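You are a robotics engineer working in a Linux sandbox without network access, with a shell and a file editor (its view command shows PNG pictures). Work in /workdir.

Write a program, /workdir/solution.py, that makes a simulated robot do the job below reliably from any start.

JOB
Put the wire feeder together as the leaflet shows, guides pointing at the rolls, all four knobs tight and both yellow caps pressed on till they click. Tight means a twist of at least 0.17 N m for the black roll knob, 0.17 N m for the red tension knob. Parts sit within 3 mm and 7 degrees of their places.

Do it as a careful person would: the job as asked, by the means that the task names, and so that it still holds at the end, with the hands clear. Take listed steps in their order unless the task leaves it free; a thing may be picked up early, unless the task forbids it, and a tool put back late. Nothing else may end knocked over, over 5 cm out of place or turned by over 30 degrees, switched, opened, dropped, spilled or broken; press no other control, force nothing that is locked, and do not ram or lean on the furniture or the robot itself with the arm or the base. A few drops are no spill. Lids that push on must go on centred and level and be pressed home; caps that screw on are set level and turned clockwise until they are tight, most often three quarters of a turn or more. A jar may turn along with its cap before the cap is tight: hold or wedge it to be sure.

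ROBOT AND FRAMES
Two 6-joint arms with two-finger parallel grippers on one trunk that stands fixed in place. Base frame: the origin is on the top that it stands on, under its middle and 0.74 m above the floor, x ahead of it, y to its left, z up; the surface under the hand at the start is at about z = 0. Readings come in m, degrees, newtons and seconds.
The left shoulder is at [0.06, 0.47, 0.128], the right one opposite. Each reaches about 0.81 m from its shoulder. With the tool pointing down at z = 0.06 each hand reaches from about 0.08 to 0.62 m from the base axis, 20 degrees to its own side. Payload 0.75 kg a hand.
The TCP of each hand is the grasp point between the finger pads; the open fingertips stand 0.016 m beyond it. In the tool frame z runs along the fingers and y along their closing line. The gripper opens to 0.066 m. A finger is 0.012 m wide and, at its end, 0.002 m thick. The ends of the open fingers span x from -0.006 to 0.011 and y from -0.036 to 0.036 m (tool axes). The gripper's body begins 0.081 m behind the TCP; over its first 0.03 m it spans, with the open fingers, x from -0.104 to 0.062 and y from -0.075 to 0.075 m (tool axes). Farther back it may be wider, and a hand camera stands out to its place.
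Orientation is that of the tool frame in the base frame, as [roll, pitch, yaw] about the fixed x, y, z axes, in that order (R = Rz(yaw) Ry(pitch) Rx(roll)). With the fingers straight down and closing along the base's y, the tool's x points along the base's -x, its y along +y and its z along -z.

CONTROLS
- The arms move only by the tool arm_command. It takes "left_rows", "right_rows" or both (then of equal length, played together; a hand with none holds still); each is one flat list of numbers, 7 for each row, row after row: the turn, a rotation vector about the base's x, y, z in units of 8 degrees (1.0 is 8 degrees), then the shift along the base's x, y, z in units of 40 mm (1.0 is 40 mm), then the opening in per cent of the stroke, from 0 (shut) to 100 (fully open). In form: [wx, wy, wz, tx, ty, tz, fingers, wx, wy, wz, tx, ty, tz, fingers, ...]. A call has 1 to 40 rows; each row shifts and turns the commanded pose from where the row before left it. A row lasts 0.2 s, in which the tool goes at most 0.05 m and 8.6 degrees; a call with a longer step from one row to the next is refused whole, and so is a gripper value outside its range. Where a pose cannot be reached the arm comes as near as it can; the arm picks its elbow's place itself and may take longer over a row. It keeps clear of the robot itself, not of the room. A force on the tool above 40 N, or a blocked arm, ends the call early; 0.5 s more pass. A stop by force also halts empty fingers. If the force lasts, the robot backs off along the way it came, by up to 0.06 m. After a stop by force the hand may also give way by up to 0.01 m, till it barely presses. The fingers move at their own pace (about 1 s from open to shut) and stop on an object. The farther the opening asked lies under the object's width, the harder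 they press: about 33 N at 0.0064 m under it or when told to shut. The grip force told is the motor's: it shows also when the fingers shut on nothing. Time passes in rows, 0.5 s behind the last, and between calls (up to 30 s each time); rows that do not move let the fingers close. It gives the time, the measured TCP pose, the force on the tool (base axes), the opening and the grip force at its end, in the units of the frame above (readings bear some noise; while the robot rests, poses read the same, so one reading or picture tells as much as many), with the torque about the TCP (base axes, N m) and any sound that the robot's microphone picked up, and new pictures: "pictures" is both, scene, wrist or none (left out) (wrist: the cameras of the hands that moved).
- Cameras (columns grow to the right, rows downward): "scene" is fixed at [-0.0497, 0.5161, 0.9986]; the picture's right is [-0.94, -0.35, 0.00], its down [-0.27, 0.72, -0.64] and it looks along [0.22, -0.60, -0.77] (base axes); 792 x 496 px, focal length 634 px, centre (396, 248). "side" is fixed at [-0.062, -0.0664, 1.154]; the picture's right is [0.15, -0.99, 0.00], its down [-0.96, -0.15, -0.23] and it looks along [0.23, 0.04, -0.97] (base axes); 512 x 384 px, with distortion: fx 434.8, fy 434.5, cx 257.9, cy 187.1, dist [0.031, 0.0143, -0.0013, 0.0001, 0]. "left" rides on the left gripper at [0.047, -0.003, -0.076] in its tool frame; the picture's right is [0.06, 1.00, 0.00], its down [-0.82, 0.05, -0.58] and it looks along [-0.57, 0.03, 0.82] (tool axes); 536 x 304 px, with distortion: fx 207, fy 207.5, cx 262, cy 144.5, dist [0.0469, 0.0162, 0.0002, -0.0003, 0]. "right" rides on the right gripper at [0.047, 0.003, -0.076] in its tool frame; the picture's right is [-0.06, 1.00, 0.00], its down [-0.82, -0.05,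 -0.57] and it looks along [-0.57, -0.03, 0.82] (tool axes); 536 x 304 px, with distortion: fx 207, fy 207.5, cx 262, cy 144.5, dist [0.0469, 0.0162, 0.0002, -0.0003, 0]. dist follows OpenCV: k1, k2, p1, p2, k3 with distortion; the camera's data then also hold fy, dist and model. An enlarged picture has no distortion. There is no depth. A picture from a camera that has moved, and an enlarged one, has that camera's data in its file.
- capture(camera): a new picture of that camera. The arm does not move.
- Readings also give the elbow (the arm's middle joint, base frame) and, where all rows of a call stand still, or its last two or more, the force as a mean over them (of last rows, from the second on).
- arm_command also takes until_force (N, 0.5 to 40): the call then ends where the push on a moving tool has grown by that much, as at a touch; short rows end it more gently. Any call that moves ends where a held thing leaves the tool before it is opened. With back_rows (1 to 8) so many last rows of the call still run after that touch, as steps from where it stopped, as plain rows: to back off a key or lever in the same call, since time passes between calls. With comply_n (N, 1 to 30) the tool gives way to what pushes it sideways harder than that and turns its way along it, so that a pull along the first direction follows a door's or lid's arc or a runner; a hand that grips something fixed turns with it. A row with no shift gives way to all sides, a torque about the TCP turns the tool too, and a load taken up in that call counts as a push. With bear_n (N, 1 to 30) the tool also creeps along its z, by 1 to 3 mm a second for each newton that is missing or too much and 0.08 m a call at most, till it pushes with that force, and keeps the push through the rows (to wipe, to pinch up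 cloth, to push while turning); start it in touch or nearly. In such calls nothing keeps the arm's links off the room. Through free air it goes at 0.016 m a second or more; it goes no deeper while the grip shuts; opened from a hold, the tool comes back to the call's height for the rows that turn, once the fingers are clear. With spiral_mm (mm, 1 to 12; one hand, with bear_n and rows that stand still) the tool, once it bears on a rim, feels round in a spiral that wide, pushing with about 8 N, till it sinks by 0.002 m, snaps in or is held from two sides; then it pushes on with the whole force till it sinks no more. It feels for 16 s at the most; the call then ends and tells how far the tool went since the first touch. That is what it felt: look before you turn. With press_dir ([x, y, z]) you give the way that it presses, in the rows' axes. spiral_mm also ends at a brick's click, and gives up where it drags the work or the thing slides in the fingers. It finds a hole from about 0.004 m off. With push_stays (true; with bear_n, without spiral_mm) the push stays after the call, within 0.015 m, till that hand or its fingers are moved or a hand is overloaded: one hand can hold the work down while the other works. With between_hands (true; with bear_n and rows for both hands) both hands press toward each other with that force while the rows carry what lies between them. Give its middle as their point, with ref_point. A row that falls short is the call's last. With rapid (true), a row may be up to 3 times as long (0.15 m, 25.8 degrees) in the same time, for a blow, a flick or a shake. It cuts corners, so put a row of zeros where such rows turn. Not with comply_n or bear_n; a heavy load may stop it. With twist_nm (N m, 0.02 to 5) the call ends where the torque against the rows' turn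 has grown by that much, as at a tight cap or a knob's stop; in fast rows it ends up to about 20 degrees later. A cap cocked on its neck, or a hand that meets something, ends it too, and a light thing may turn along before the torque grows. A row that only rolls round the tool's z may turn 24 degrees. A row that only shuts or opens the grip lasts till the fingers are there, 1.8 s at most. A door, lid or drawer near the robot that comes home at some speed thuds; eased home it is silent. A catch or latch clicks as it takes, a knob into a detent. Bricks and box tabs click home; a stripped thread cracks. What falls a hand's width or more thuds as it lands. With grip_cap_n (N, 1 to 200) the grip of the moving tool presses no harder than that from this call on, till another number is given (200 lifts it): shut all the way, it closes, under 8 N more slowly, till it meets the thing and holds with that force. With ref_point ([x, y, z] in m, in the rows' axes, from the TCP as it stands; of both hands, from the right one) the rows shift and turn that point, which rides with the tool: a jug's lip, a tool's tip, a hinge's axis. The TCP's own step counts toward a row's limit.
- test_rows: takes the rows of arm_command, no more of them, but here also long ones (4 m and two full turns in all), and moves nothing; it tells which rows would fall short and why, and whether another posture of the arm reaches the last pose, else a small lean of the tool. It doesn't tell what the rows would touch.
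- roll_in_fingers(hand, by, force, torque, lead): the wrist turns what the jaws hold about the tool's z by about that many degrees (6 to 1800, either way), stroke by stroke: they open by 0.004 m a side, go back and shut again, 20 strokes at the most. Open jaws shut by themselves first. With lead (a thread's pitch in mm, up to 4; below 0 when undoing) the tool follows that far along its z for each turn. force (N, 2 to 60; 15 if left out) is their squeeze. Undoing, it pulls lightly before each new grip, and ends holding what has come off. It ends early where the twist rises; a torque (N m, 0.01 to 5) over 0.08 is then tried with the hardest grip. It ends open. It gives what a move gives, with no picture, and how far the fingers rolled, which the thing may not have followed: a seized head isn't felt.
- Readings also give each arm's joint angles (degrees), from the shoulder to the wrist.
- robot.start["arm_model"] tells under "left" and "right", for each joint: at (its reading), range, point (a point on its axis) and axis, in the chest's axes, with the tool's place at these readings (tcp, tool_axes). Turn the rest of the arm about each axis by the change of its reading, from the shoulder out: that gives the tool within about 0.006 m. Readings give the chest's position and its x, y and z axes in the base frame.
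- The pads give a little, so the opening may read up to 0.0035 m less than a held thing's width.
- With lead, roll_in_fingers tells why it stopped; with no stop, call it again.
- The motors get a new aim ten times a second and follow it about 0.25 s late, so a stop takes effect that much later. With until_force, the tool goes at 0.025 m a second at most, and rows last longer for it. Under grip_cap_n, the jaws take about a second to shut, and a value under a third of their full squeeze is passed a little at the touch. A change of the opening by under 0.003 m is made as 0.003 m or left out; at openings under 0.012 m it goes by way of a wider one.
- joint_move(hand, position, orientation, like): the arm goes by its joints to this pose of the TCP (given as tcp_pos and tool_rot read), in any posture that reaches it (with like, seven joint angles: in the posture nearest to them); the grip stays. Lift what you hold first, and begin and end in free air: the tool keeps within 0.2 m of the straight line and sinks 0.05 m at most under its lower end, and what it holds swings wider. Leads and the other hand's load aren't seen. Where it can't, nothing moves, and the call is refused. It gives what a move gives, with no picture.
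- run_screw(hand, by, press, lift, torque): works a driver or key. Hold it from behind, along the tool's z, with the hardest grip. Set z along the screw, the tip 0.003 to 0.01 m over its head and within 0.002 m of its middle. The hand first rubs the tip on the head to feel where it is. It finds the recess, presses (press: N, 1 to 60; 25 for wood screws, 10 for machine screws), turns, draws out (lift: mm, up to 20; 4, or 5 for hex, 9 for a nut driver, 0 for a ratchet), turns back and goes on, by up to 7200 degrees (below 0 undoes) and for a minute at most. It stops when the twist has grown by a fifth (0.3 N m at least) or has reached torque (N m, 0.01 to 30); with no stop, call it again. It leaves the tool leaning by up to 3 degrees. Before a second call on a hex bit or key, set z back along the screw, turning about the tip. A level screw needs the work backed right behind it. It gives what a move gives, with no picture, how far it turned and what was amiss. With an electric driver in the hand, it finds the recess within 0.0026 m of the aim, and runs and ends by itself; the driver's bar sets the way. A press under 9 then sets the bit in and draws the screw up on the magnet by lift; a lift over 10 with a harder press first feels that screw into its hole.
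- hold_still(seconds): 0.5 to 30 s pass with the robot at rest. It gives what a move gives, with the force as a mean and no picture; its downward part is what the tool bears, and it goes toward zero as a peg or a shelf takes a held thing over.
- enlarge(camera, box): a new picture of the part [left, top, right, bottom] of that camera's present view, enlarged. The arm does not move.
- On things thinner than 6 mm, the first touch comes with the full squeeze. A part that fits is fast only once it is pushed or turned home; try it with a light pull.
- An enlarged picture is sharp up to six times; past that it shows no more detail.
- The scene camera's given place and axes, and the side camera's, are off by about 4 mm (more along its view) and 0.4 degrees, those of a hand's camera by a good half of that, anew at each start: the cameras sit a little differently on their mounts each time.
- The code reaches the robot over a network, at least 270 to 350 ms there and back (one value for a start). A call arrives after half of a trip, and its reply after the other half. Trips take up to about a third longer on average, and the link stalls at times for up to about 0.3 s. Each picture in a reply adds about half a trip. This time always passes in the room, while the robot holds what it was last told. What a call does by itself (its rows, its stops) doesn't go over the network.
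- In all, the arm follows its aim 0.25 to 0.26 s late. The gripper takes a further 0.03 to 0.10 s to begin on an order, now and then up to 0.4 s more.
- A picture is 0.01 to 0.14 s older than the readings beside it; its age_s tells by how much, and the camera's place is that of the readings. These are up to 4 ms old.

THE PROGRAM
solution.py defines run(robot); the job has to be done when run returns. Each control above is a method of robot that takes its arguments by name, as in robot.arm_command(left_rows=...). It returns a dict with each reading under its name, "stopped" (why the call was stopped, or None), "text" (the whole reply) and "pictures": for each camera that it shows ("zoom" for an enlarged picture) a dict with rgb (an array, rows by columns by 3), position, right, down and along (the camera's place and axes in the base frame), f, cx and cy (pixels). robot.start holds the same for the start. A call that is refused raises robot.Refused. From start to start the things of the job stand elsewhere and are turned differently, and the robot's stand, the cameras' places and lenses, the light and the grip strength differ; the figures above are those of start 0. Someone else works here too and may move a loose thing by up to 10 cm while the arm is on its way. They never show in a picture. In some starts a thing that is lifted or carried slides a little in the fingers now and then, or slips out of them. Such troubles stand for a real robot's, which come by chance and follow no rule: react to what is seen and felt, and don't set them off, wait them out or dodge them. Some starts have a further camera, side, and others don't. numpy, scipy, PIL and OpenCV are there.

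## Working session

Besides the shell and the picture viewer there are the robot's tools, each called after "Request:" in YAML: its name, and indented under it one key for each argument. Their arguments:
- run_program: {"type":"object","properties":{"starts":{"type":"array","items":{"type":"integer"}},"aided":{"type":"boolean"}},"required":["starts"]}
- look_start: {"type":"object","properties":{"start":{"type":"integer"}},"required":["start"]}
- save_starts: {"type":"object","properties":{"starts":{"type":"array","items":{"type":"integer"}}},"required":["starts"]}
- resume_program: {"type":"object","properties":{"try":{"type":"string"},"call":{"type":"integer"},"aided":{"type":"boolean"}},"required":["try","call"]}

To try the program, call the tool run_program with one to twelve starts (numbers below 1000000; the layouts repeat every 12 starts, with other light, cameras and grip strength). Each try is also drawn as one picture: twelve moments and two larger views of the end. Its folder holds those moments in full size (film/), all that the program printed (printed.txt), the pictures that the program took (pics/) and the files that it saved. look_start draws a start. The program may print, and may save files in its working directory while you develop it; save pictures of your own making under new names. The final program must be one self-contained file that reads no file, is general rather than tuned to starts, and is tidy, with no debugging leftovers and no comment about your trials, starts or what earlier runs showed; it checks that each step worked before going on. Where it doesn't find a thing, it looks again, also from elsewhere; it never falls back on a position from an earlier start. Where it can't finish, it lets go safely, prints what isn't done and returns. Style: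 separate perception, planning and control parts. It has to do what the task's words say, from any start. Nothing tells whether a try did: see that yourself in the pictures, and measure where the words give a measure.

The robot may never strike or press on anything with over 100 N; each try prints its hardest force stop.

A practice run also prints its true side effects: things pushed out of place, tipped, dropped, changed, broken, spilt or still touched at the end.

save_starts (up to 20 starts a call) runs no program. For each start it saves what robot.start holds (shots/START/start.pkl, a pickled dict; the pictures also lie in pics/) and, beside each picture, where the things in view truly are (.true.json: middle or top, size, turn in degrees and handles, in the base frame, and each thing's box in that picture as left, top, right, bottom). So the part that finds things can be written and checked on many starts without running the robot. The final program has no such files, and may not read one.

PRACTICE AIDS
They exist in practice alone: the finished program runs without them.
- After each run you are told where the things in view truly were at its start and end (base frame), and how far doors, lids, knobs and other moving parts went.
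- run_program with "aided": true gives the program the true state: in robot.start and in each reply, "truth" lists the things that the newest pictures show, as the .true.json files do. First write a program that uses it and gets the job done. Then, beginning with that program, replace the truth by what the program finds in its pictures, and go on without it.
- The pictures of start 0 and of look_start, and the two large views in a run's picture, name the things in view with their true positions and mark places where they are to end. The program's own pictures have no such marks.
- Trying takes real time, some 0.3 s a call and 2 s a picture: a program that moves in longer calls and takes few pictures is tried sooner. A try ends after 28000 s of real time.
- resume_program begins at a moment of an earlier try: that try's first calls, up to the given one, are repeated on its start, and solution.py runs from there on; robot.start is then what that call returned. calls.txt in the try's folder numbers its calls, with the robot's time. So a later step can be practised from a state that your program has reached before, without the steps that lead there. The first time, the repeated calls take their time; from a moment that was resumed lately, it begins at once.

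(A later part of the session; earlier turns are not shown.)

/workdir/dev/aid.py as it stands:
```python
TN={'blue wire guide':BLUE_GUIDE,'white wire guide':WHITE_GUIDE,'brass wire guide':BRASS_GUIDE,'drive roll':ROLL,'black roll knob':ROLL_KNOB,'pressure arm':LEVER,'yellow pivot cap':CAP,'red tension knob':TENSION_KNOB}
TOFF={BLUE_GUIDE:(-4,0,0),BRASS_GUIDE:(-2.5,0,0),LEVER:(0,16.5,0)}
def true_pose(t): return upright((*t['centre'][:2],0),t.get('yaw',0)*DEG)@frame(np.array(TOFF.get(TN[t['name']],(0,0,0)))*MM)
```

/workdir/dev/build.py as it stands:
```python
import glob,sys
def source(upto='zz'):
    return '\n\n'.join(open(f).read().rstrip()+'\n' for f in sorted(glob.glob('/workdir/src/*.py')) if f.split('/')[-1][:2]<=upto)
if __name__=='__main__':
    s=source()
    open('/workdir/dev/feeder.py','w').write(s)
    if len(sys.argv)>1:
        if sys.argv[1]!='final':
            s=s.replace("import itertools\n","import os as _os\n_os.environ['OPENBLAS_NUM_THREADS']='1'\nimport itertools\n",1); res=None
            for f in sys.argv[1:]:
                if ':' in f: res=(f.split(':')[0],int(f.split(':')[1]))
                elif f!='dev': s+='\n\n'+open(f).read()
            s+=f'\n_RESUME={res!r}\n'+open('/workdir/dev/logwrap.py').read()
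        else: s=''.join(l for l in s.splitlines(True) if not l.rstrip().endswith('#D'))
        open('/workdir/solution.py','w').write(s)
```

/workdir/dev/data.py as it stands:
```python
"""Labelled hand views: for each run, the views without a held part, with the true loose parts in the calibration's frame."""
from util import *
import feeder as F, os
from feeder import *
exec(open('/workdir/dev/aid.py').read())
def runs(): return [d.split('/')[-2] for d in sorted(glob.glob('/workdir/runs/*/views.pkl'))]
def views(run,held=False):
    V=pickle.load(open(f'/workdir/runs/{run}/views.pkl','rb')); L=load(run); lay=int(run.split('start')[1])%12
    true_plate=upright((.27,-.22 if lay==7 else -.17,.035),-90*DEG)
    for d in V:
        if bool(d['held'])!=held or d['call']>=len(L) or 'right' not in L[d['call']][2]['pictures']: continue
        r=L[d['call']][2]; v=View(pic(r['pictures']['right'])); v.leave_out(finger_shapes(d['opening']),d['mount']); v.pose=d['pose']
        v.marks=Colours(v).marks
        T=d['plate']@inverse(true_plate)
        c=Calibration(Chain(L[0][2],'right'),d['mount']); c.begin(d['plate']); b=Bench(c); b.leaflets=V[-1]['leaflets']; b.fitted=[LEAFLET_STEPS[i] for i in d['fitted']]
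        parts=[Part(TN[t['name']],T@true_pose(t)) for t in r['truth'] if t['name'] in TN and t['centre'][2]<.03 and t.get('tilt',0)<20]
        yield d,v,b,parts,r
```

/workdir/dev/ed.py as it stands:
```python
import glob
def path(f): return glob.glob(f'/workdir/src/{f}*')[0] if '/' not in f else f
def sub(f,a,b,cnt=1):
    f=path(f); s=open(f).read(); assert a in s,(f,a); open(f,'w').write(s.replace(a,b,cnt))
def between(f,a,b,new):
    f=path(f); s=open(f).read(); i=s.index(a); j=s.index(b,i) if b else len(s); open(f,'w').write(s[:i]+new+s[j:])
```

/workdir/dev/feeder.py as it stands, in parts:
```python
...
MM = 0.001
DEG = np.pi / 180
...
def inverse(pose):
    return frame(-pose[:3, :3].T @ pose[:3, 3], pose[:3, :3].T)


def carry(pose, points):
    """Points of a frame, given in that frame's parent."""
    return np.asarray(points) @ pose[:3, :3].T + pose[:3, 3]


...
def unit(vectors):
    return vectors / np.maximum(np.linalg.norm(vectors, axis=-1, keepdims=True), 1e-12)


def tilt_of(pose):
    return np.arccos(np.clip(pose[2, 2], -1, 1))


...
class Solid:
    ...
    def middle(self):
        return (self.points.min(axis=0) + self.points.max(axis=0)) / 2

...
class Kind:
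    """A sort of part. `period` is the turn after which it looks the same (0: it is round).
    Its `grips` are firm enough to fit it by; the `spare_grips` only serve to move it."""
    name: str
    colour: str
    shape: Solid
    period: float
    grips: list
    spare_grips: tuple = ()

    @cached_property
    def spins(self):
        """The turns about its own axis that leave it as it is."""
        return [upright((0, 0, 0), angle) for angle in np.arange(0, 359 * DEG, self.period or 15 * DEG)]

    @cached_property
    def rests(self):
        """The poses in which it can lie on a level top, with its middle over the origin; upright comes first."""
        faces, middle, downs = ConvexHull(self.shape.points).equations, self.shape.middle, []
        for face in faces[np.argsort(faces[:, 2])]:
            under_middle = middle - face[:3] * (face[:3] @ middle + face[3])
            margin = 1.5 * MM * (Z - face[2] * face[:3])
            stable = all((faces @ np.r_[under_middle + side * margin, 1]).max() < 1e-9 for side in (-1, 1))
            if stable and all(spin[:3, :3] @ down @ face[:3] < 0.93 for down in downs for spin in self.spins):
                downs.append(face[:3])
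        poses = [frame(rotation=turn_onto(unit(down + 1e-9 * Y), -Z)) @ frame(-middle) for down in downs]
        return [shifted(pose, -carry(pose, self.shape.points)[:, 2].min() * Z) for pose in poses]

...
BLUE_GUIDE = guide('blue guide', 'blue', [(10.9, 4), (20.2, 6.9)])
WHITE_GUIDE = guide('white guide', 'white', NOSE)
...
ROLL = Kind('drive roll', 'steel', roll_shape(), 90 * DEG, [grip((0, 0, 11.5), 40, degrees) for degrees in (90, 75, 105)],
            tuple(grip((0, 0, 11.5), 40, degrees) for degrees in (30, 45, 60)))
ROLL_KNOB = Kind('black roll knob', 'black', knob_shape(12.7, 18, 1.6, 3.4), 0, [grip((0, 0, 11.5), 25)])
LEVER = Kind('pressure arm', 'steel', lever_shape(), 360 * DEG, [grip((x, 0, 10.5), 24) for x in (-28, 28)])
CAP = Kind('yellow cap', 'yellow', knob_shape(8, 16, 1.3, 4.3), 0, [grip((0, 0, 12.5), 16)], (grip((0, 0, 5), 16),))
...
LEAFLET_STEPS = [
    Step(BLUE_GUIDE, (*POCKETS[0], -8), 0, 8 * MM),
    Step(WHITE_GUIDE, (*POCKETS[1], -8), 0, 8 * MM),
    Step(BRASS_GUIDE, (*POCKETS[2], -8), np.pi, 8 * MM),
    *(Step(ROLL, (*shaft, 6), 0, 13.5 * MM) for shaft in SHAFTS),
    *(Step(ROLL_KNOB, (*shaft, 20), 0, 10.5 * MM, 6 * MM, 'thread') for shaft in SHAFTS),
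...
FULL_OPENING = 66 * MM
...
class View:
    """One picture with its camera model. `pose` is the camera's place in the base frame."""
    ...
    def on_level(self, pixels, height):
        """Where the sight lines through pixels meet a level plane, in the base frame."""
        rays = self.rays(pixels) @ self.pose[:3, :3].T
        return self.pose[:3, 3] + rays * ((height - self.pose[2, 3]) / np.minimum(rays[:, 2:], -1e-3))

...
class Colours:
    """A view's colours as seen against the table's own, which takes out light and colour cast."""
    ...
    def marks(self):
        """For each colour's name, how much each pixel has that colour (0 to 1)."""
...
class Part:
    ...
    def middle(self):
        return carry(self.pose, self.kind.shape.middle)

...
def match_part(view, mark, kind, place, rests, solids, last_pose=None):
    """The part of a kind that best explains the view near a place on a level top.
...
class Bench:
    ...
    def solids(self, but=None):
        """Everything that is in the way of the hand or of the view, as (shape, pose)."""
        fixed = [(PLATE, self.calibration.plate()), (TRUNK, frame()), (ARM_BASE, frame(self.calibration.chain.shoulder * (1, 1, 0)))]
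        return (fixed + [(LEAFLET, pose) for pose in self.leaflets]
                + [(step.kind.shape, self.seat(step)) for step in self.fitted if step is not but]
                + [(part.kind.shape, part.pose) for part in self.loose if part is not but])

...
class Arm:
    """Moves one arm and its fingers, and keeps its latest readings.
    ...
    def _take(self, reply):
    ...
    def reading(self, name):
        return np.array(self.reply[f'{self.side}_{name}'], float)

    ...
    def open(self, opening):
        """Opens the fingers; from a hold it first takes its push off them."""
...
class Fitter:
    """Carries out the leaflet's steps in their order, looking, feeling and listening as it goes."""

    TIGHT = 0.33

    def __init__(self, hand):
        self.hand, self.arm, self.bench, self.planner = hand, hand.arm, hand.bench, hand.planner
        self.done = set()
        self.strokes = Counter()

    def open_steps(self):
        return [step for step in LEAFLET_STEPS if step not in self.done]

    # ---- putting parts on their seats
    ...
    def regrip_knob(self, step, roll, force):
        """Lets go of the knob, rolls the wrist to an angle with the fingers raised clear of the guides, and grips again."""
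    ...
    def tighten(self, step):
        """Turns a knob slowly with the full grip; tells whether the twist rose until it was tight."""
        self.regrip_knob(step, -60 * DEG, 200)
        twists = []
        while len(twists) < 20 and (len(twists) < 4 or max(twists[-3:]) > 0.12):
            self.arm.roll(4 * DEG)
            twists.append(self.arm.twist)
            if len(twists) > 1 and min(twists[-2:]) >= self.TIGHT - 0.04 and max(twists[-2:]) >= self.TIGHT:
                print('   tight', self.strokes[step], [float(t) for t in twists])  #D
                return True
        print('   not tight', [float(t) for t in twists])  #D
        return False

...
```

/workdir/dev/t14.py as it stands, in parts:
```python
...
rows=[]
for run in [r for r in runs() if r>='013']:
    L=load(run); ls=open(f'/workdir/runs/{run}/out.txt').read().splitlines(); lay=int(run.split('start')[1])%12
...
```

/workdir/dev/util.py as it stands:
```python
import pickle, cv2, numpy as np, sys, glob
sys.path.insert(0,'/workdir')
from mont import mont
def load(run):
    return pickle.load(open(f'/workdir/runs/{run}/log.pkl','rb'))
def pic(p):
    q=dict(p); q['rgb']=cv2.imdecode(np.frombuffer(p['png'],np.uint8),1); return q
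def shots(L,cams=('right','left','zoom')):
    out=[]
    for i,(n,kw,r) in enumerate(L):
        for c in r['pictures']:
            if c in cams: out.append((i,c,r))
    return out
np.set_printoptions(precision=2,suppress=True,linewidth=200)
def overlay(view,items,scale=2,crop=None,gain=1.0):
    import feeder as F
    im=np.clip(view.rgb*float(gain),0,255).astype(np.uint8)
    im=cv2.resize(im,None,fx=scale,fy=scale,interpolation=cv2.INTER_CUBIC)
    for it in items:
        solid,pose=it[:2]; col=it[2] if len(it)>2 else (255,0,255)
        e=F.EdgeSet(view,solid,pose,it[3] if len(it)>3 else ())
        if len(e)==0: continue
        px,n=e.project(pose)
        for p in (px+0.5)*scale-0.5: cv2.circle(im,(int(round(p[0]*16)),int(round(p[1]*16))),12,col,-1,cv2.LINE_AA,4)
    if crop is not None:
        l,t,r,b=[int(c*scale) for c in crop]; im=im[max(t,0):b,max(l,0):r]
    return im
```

```bash
cd /workdir/dev && tail -c +600 t14.py; sed -i "s/r>='013'/r>='018'/" t14.py; python3 t14.py | tail -5 | cut -c1-300; python3 - <<'E'
import pickle
rows=pickle.load(open('/workdir/tmp/tight.pkl','rb'))
import numpy as np
for n in ('bla','red'):
    print(n,sorted(int(r[1]) for r in rows if r[0][:3]==n))
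for r in rows:
    if r[2] in ('021_start108','021_start113','019_start31','018_start78') or r[1]<12: print(r[2],r[0][:3],int(r[1]),r[6][:120],r[7])
E
```

```text
241))-(0,.05*(lay==7))
        ys=[(i,x['yaw'],x['centre'][2]) for i in range(a,b+1) if L[i][0]=='capture' for x in L[i][2].get('truth',[]) if x['name']==name and np.hypot(*(x['centre'][:2]-seat))<.004 and x['centre'][2]<.085]
        if len(ys)>=2: rows.append((name,(ys[0][1]-ys[-1][1])%360,run,a,ys[0][2],ys[-1][2],t[0][9:],sum(x.startswith('   not tight') for x in ls[k:k2])))
pickle.dump(rows,open('/workdir/tmp/tight.pkl','wb'))
for n in ('black roll knob','red tension knob'):
    R=sorted(r for r in rows if r[0]==n); print(n,[int(r[1]) for r in R])
    for r in R[:6]+R[-4:]: print('  ',r[1:])
   (14.0, '018_start37', 361, 0.076, 0.069, '7 [0.09, 0.11, 0.17, 0.2, 0.33, 0.26, 0.26, 0.35, 0.31]', 0)
   (54.0, '018_start41', 399, 0.076, 0.069, '8 [0.13, 0.18, 0.17, 0.21, 0.23, 0.29, 0.26, 0.32, 0.32, 0.27, 0.44, 0.58]', 0)
   (71.0, '019_start51', 556, 0.076, 0.069, '7 [0.17, 0.3, 0.33]', 0)
   (77.0, '018_start54', 405, 0.076, 0.069, '7 [0.43, 0.5]', 0)
   (90.0, '019_start25', 481, 0.076, 0.069, '8 [0.28, 0.21, 0.36, 0.38]', 0)
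bla [4, 13, 14, 15, 15, 15, 15, 16, 16, 16, 16, 16, 16, 17, 17, 17, 17, 17, 18, 18, 18, 18, 19, 19, 19, 19, 19, 20, 20, 20, 20, 26, 29, 29, 30, 30, 30, 30, 31, 32, 32, 32, 32, 32, 33, 33, 34, 36, 46, 47, 52, 56, 61, 65, 70, 74, 75, 75, 76, 77, 80, 84]
red [11, 12, 12, 13, 13, 14, 14, 14, 14, 14, 14, 14, 14, 14, 14, 14, 15, 15, 15, 15, 15, 16, 16, 16, 16, 17, 17, 17, 17, 17, 18, 19, 20, 30, 30, 30, 31, 31, 31, 32, 32, 36, 37, 39, 42, 42, 44, 44, 49, 50, 54, 71, 77, 90]
018_start78 bla 30 7 [-0.03, 0.11, 0.2, 0.3, 0.39] 0
018_start78 bla 20 7 [0.27, 0.28, 0.33, 0.2, 0.19, 0.28, 0.38, 0.17, 0.29, 0.21, 0.26, 0.3, 0.21, 0.38, 0.51] 0
018_start78 red 16 7 [0.08, 0.2, 0.24, 0.24, 0.3, 0.21, 0.21, 0.2, 0.29, 0.16, 0.16, 0.16, 0.38, 0.21, 0.43, 0.49] 0
018_start78 red 44 8 [0.26, 0.17, 0.22, 0.27, 0.26, 0.24, 0.09, 0.13, 0.23, 0.14, 0.2, 0.21, 0.24, 0.28, 0.12, 0.39, 0.32] 0
019_start31 bla 17 9 [0.34, 0.3] 2
019_start31 bla 4 7 [0.02, 0.08, 0.16, 0.29, 0.35, 0.34] 0
019_start31 red 14 7 [0.34, 0.36] 0
019_start31 red 11 7 [0.24, 0.24, 0.26, 0.24, 0.25, 0.33, 0.33] 0
021_start108 bla 16 9 [0.05, 0.26, 0.12, 0.22, 0.25, 0.25, 0.17, 0.29, 0.18, 0.32, 0.38] 2
021_start108 bla 15 8 [0.28, 0.27, 0.23, 0.13, 0.3, 0.17, 0.2, 0.26, 0.16, 0.22, 0.25, 0.26, 0.31, 0.38] 1
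021_start108 red 14 8 [0.21, 0.13, 0.13, 0.06, 0.08, 0.16, 0.34, 0.32] 1
021_start108 red 14 8 [0.21, 0.22, 0.25, 0.27, 0.07, 0.34, 0.16, 0.17, 0.32, 0.42] 1
021_start113 bla 47 9 [0.08, 0.12, 0.17, 0.21, 0.27, 0.16, 0.19, 0.25, 0.29, 0.34, 0.3] 1
021_start113 bla 30 7 [0.21, 0.3, 0.3, 0.21, 0.16, 0.26, 0.31, 0.26, 0.26, 0.2, 0.25, 0.14, 0.18, 0.3, 0.38] 0
021_start113 red 16 8 [0.2, 0.22, 0.32, 0.21, 0.17, 0.22, 0.31, 0.27, 0.16, 0.17, 0.38, 0.24, 0.44, 0.46] 1
021_start113 red 14 8 [0.13, 0.16, 0.22, 0.28, 0.21, 0.21, 0.29, 0.35, 0.31] 1
```

```bash
cd /workdir && ls runs/020_start111/pics | head -8; ls runs/020_start111/pics | wc -l; cat runs/020_start111/pics/$(ls runs/020_start111/pics | grep json | sed -n 20p); cat mont.py | head -30; python3 - <<'E'
import glob,json,numpy as np
for f in sorted(glob.glob('/workdir/runs/020_start111/pics/*right*.json'))[22:85]:
    j=json.load(open(f)); print(f.split('/')[-1][:3],np.round(np.array(j['position'])*1e3).astype(int).tolist(),end='; ')
E
```

```text
000_left.json
000_left.png
000_right.json
000_right.png
000_scene.json
000_scene.png
000_side.json
000_side.png
330
{"position": [0.3418, -0.0282, 0.143], "right": [-0.7994, 0.5995, -0.0402], "down": [0.4811, 0.6788, 0.5549], "along": [0.36, 0.4242, -0.831], "f": 207.0, "cx": 262.0, "cy": 144.5, "fy": 207.5, "dist": [0.0469, 0.0162, 0.0002, -0.0003, 0], "model": "radial", "age_s": 0.023}import sys, numpy as np
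from PIL import Image, ImageDraw
def mont(files, out, cols=2, scale=1.0, labels=None):
    ims=[Image.open(f).convert('RGB') if isinstance(f,str) else Image.fromarray(f) for f in files]
    ims=[i.resize((int(i.width*scale),int(i.height*scale)),Image.LANCZOS) for i in ims]
    w=max(i.width for i in ims);h=max(i.height for i in ims)
    rows=(len(ims)+cols-1)//cols
    M=Image.new('RGB',(w*cols,h*rows))
    for k,i in enumerate(ims):
        M.paste(i,((k%cols)*w,(k//cols)*h))
        l = labels[k] if labels else (files[k].split('/')[-1] if isinstance(files[k],str) else str(k))
        ImageDraw.Draw(M).text(((k%cols)*w+3,(k//cols)*h+3),l,fill=(255,255,0))
    M.save(out)
if __name__=='__main__':
    mont(sys.argv[4:],sys.argv[1],int(sys.argv[2]),float(sys.argv[3]))
096 [154, 118, 126]; 098 [254, -75, 193]; 104 [256, -78, 132]; 110 [258, -76, 181]; 112 [56, 81, 134]; 115 [58, 88, 130]; 126 [57, 90, 182]; 184 [163, -137, 262]; 186 [233, -2, 138]; 223 [164, -133, 266]; 225 [234, -6, 134]; 228 [417, -464, 270]; 230 [14, -222, 273]; 233 [289, -283, 263]; 236 [305, -392, 268]; 238 [295, -444, 269]; 240 [283, -458, 270]; 242 [374, -300, 265]; 244 [409, -402, 265]; 247 [437, -311, 271]; 249 [60, -280, 273]; 251 [536, -227, 260]; 253 [591, -348, 263]; 255 [486, -267, 269]; 257 [264, -30, 269]; 260 [389, -80, 253]; 262 [380, -151, 274]; 264 [297, -182, 265]; 266 [315, -151, 264]; 268 [532, -437, 264]; 270 [420, -68, 258]; 273 [420, -68, 259]; 276 [388, -84, 264]; 278 [315, -154, 273]; 280 [96, -240, 274]; 284 [297, -445, 264]; 286 [283, -458, 267]; 288 [440, -309, 268]; 290 [487, -269, 265]; 292 [543, -228, 264]; 294 [592, -356, 261]; 297 [267, -29, 276]; 299 [268, -33, 255]; 301 [387, -82, 262]; 303 [313, -152, 274]; 305 [297, -187, 268]; 307 [16, -227, 270]; 309 [100, -240, 268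]; 312 [434, -307, 264]; 314 [540, -230, 263]; 316 [490, -268, 270]; 318 [589, -349, 263]; 321 [297, -448, 277]; 324 [282, -458, 269]; 326 [410, -396, 264]; 328 [372, -304, 268]; 330 [401, -321, 268]; 332 [379, -149, 264]; 334 [421, -69, 268]; 336 [372, -113, 258]; 338 [309, -220, 275]; 340 [156, -10, 134]; 346 [161, -3, 133]; 
```

```bash
cd /workdir/runs/020_start111/pics && ls *left.png | tr '\n' ' '; python3 /workdir/mont.py /workdir/tmp/m.png 3 0.8 115_right.png 126_right.png $(ls *left.png | sed -n '7p;9p;11p') 184_right.png 186_right.png 225_right.png 340_right.png
```

```text
000_left.png 131_left.png 133_left.png 135_left.png 138_left.png 140_left.png 143_left.png 145_left.png 147_left.png 149_left.png 152_left.png 154_left.png 156_left.png 158_left.png 161_left.png 163_left.png 168_left.png 171_left.png 179_left.png 191_left.png 193_left.png 195_left.png 198_left.png 200_left.png 202_left.png 208_left.png 210_left.png 218_left.png 
```

View /workdir/tmp/m.png

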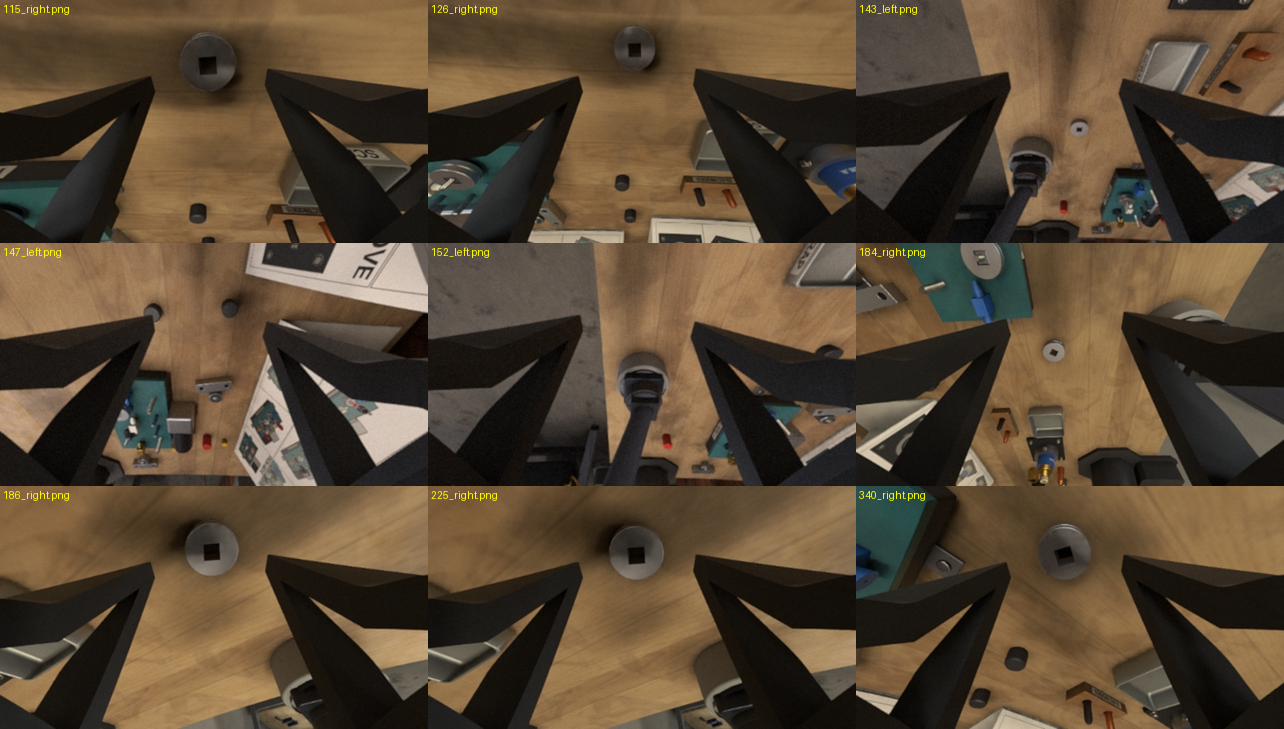

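```bash
cd /workdir/dev && cat > t22.py <<'E'
"""upright parts at close range with all rests allowed: how often is another rest chosen"""
from data import *
import io,contextlib
from collections import Counter
C=Counter(); R=[r for r in runs() if r[:3] in ('018','021')][int(sys.argv[1])::2]
for run in R:
    for d,v,b,parts,r in views(run):
        b.loose=parts
        for p in parts:
            ahead=carry(inverse(v.pose),p.middle); dist=np.linalg.norm(ahead)
            if dist>0.2 or unit(ahead)[2]<0.85: continue
            with contextlib.redirect_stdout(io.StringIO()):
                f=match_part(v,v.marks[p.kind.colour],p.kind,np.r_[p.middle[:2],0],p.kind.rests,b.solids(but=p))
            if f.share<.8: continue
            t=round(tilt_of(f.pose)/DEG); C[p.kind.name,t]+=1
            if t>10 and p.kind is not ROLL: print(run,d['call'],p.kind.name,t,round(dist,2),np.round([f.share,f.contrast,f.support],2).tolist())
print(sorted(C.items()))
E
export OPENBLAS_NUM_THREADS=1; (timeout 560 python3 t22.py 0 > ../tmp/a.txt 2>&1 &) ; timeout 560 python3 t22.py 1 > ../tmp/b.txt 2>&1; sleep 10; cat ../tmp/a.txt ../tmp/b.txt | cut -c1-500
```

```text
018_start66 114 black roll knob 90 0.18 [1.0, 0.88, 0.26]
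021_start117 69 brass guide 180 0.15 [0.97, 0.93, 0.59]
[(('black roll knob', 0), 47), (('black roll knob', 90), 1), (('blue guide', 0), 15), (('brass guide', 0), 13), (('brass guide', 180), 1), (('drive roll', 0), 31), (('drive roll', 180), 1), (('pressure arm', 0), 25), (('red tension knob', 0), 28), (('white guide', 0), 22), (('yellow cap', 0), 23)]
```

```bash
cd /workdir/dev && cat > t23.py <<'E'
from data import *
import json
for n in (115,126,184,186,225,340):
    f=f'/workdir/runs/020_start111/pics/{n}_right'; j=json.load(open(f+'.json')); j['rgb']=cv2.imread(f+'.png')[...,::-1]
    v=View(j); v.marks=Colours(v).marks
    px={115:(260,77),126:(258,60),184:(247,135),186:(264,78),225:(260,82),340:(260,82)}[n]
    m=v.on_level(np.array(px,float),0.01)[0]
    p=match_part(v,v.marks['steel'],ROLL,np.r_[m[:2],0],ROLL.rests,[])
    best={}
    for q in F.FOUND:
        t=round(tilt_of(q.pose)/DEG); best[t]=max(best.get(t,(0,)),tuple(np.round([q.likeness,q.contrast,q.support],2).tolist()))
    print(n,round(tilt_of(p.pose)/DEG),best)
E
python3 t23.py
```

```text
115 0 {180: (1.52, 0.94, 0.68), 0: (1.58, 0.94, 0.64)}
126 180 {180: (1.53, 0.92, 0.71), 0: (1.51, 0.92, 0.59)}
184 0 {0: (1.7, 0.97, 0.72), 180: (1.57, 0.97, 0.71)}
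186 0 {180: (1.54, 0.91, 0.73), 0: (1.55, 0.91, 0.64)}
225 0 {0: (1.56, 0.91, 0.65), 180: (1.55, 0.91, 0.74)}
340 0 {180: (1.47, 0.98, 0.59), 0: (1.6, 0.98, 0.62)}
```

```bash
cd /workdir && python3 - <<'E'
import glob,json,numpy as np,re
for s in (103,107,108,110):
    P=[(int(f.split('/')[-1][:3]),np.array(json.load(open(f))['position'])*1e3) for f in sorted(glob.glob(f'/workdir/runs/020_start{s}/pics/*right*.json'))]
    print(s,'; '.join(f"{n} {int(p[0])},{int(p[1])},{int(p[2])}" for n,p in P if 30<n<150 or (s==103 and 300<n<390)))
E
grep -l "left the tool;" runs/0*/out.txt | while read f; do echo $f; grep -B3 "left the tool;" $f | cut -c1-110 | grep -v "^--" | grep "width\|left the\|held"; done | tail -50
```

```text
103 31 167,-21,262; 34 51,-153,155; 40 61,-152,146; 43 266,-77,170; 48 267,-78,131; 54 268,-77,181; 57 199,-116,148; 68 200,-110,195; 71 156,-85,147; 77 155,-82,145; 80 43,-123,88; 89 42,-126,97; 92 140,-173,145; 99 139,-174,142; 101 268,-265,172; 106 266,-261,130; 111 268,-260,183; 114 232,-28,137; 120 232,-30,139; 123 271,-355,182; 136 266,-355,133; 140 267,-355,189; 142 265,-38,128; 148 266,-33,131; 371 257,-306,210; 374 77,-196,132; 379 77,-197,134; 381 313,-96,191; 389 312,-101,127
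107 36 273,-17,119; 42 273,-14,165; 45 298,-51,152; 51 300,-53,148; 54 272,-219,185; 59 270,-219,131; 65 270,-219,180; 68 274,12,145; 70 278,10,138; 77 276,10,148; 80 275,-213,190; 86 272,-220,134; 92 272,-219,191; 94 102,8,133; 105 99,14,185; 107 100,7,139; 113 100,10,133; 116 250,-77,189; 124 252,-83,138; 129 254,-80,191; 131 218,63,123; 137 220,64,127; 139 254,-278,191; 144 246,-277,128; 148 246,-278,178
108 41 272,-51,137; 46 273,-50,191; 49 245,-42,145; 58 242,-33,142; 60 270,-216,182; 65 266,-211,131; 72 264,-211,182; 74 343,-124,143; 85 347,-123,186; 88 343,-127,145; 94 345,-124,140; 96 277,-212,180; 102 273,-217,128; 106 275,-217,181; 116 272,-219,128; 119 275,-219,178; 124 274,-219,128; 129 274,-218,181; 132 75,137,128; 137 71,137,124; 140 249,-76,192; 145 252,-80,132
110 32 315,-467,272; 34 275,-66,263; 37 154,-14,265; 40 25,0,264; 43 206,-279,281; 45 308,-385,264; 48 411,-470,266; 51 291,39,132; 63 285,40,130; 66 274,-6,170; 72 269,-10,121; 77 271,-8,169; 80 182,47,152; 86 180,46,144; 88 270,-122,186; 93 271,-123,134; 99 272,-123,183; 102 432,-51,150; 107 432,-51,141; 110 270,-217,192; 115 271,-217,133; 120 271,-217,186; 123 186,139,135; 128 192,138,126; 131 238,-79,197; 135 237,-78,135; 141 237,-76,183; 143 385,91,154
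runs/007_start7/out.txt
runs/008_start1/out.txt
runs/012_start11/out.txt
   >> None | stopped in row 5 (right hand): the held thing left the tool; the commanded pose is now the measur
SKIPPED a move was stopped: stopped in row 5 (right hand): the held thing left the tool; the commanded pose is
runs/012_start6/out.txt
   width 7.3 25.5
   >> None | stopped in row 6 (right hand): the held thing left the tool; the commanded pose is now the measur
SKIPPED a move was stopped: stopped in row 6 (right hand): the held thing left the tool; the commanded pose is
runs/012_start8/out.txt
   width 23.7 33.2
   >> None | stopped in row 5 (right hand): the held thing left the tool; the commanded pose is now the measur
runs/013_start13/out.txt
   width 23.8 20.2
   >> None | stopped in row 5 (right hand): the held thing left the tool; the commanded pose is now the measur
runs/014_start25/out.txt
   held 0.79 206 [ 0.  -0.7 -0.8] [-1.1  0.5  1.4]
   >> None | stopped in row 6 (right hand): the held thing left the tool; the commanded pose is now the measur
runs/014_start31/out.txt
   width 23.8 22.9
   >> None | stopped in row 5 (right hand): the held thing left the tool; the commanded pose is now the measur
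runs/019_start25/out.txt
   held 0.79 208 [ 0.  -0.4  0.6] [-0.7 -0.3  1.6]
   >> None | stopped in row 5 (right hand): the held thing left the tool; the commanded pose is now the measur
runs/019_start31/out.txt
   width 23.8 23.3
   >> None | stopped in row 5 (right hand): the held thing left the tool; the commanded pose is now the measur
runs/021_start110/out.txt
   held 0.65 215 [ 0.1  0.2 -0. ] [ 0.3 -0.   1.3]
   >> None | stopped in row 6 (right hand): the held thing left the tool; the commanded pose is now the measur
runs/021_start113/out.txt
   >> None | stopped in row 15 (right hand): the held thing left the tool; the commanded pose is now the measu
```

```bash
cd /workdir/dev && python3 - <<'E'
from ed import *
sub('20','''    Its `grips` are firm enough to fit it by; the `spare_grips` only serve to move it."""''','''    Its `grips` are firm enough to fit it by; the `spare_grips` only serve to move it.
    A `reversible` one is the same either way up."""''')
sub('20','''    spare_grips: tuple = ()
''','''    spare_grips: tuple = ()
    reversible: bool = False
''')
sub('20','''            if stable and all(spin[:3, :3] @ down @ face[:3] < 0.93 for down in downs for spin in self.spins):
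''','''            known = any(spin[:3, :3] @ down @ face[:3] > 0.93 for down in downs + [Z] * self.reversible for spin in self.spins)
            if stable and not known:
''')
sub('20','''for degrees in (30, 45, 60)))''','''for degrees in (30, 45, 60)), reversible=True)''')
sub('70','''    TIGHT = 0.33

''','''    TIGHT = 0.17

''')
sub('70','''        """Turns a knob slowly with the full grip; tells whether the twist rose until it was tight."""
        self.regrip_knob(step, -60 * DEG, 200)
        twists = []
''','''        """Turns a knob slowly with the full grip; tells whether the twist rose until it was tight.

        The reading bears noise and the wrist's friction, so it has to pass TIGHT by as much as the grip can give.
        """
        self.regrip_knob(step, -60 * DEG, 200)
        twists, enough = [], self.TIGHT + np.interp(self.arm.reading('grip_force'), (20, 26), (0.1, 0.16))
''')
sub('70','''min(twists[-2:]) >= self.TIGHT - 0.04 and max(twists[-2:]) >= self.TIGHT:''','''min(twists[-2:]) > enough - 0.045 and max(twists[-2:]) > enough - 0.005:''')
E
python3 build.py && python3 -c "
from feeder import *
for k in (ROLL,CAP,LEVER,BLUE_GUIDE,WHITE_GUIDE): print(k.name,[round(tilt_of(r)/DEG) for r in k.rests])"; python3 t23.py; grep -n "def tighten" -A18 ../src/70_job.py
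```

```text
drive roll [0, 90, 90, 90]
yellow cap [0, 90, 180]
pressure arm [0, 90, 90, 91, 91, 173]
blue guide [0, 48, 57, 90, 90, 180]
white guide [0, 48, 90, 180]
115 0 {0: (1.58, 0.94, 0.64)}
126 0 {0: (1.51, 0.92, 0.59)}
184 0 {0: (1.7, 0.97, 0.72)}
186 0 {0: (1.55, 0.91, 0.64)}
225 0 {0: (1.56, 0.91, 0.65)}
340 0 {0: (1.6, 0.98, 0.62)}
132:    def tighten(self, step):
133-        """Turns a knob slowly with the full grip; tells whether the twist rose until it was tight.
134-
135-        The reading bears noise and the wrist's friction, so it has to pass TIGHT by as much as the grip can give.
136-        """
137-        self.regrip_knob(step, -60 * DEG, 200)
138-        twists, enough = [], self.TIGHT + np.interp(self.arm.reading('grip_force'), (20, 26), (0.1, 0.16))
139-        while len(twists) < 20 and (len(twists) < 4 or max(twists[-3:]) > 0.12):
140-            self.arm.roll(4 * DEG)
141-            twists.append(self.arm.twist)
142-            if len(twists) > 1 and min(twists[-2:]) > enough - 0.045 and max(twists[-2:]) > enough - 0.005:
143-                print('   tight', self.strokes[step], [float(t) for t in twists])  #D
144-                return True
145-        print('   not tight', [float(t) for t in twists])  #D
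146-        return False
147-
148-    def screw_down(self, step):
149-        """Runs a knob down its thread with a light grip, pressing on it at first, and tightens it."""
150-        arm, hand = self.arm, self.hand
```

```bash
cd /workdir/dev && python3 - <<'E'
from ed import *
sub('70','(20, 26), (0.1, 0.16))','(20, 26), (0.09, 0.14))')
sub('70','min(twists[-2:]) > enough - 0.045 and max(twists[-2:]) > enough - 0.005:','np.mean(twists[-2:]) > enough:')
E
cat > drop2.py <<'E'
# ---- practice only: lets chosen parts fall soon after lift-off, to exercise the recovery
_send=Arm.send; _DROP={}
def _dropping_send(self,steps,**options):
    hand=FITTER.hand
    if not _DROP:
        rng=np.random.default_rng(int(1e4*abs(sum(self.robot.start['right_tcp_pos']))))
        w=np.array([3,3,3,1,1,2,2,2,2,2,2,3,3.])
        _DROP.update(rng=rng,steps={LEAFLET_STEPS[i]:int(rng.random()<.7) for i in rng.choice(13,N_DROPS,replace=False,p=w/w.sum())})
        print('# drops',{str(k):v for k,v in _DROP['steps'].items()})
    step=(FITTER.open_steps() or [None])[0]; steps=np.reshape(steps,(-1,6))
    if self is hand.arm and hand.held and step in _DROP['steps'] and len(steps)>3 and not options and np.linalg.norm(steps[:,3:].sum(axis=0))>25*MM:
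        _DROP['steps'][step]-=1
        if _DROP['steps'][step]<0:
            del _DROP['steps'][step]
            lift=np.linalg.norm(steps[:,3:5].sum(axis=0))<20*MM
            k=len(steps)-2 if lift else int(_DROP['rng'].integers(1,4)); a=100*(self.opening+8*MM)/FULL_OPENING
            rows=np.c_[steps[:,:3]/self.ROW_TURN,steps[:,3:]/self.ROW_SHIFT,np.zeros(len(steps))][:k+2]; rows[k:,6]=a
            self.robot.arm_command(right_rows=rows.ravel().tolist())
            r=self.robot.arm_command(right_rows=[0.0]*7); r['stopped']='the held thing left the tool (practice)'
            print('  DROPPED at',np.array(r['right_tcp_pos'])/MM,'call',len(self.robot.log)-1); self._take(r); return self.stopped
    return _send(self,steps,**options)
Arm.send=_dropping_send
N_DROPS=5
E
cd .. && python3 dev/build.py dev dev/drop2.py
```

```text
(no output)
```

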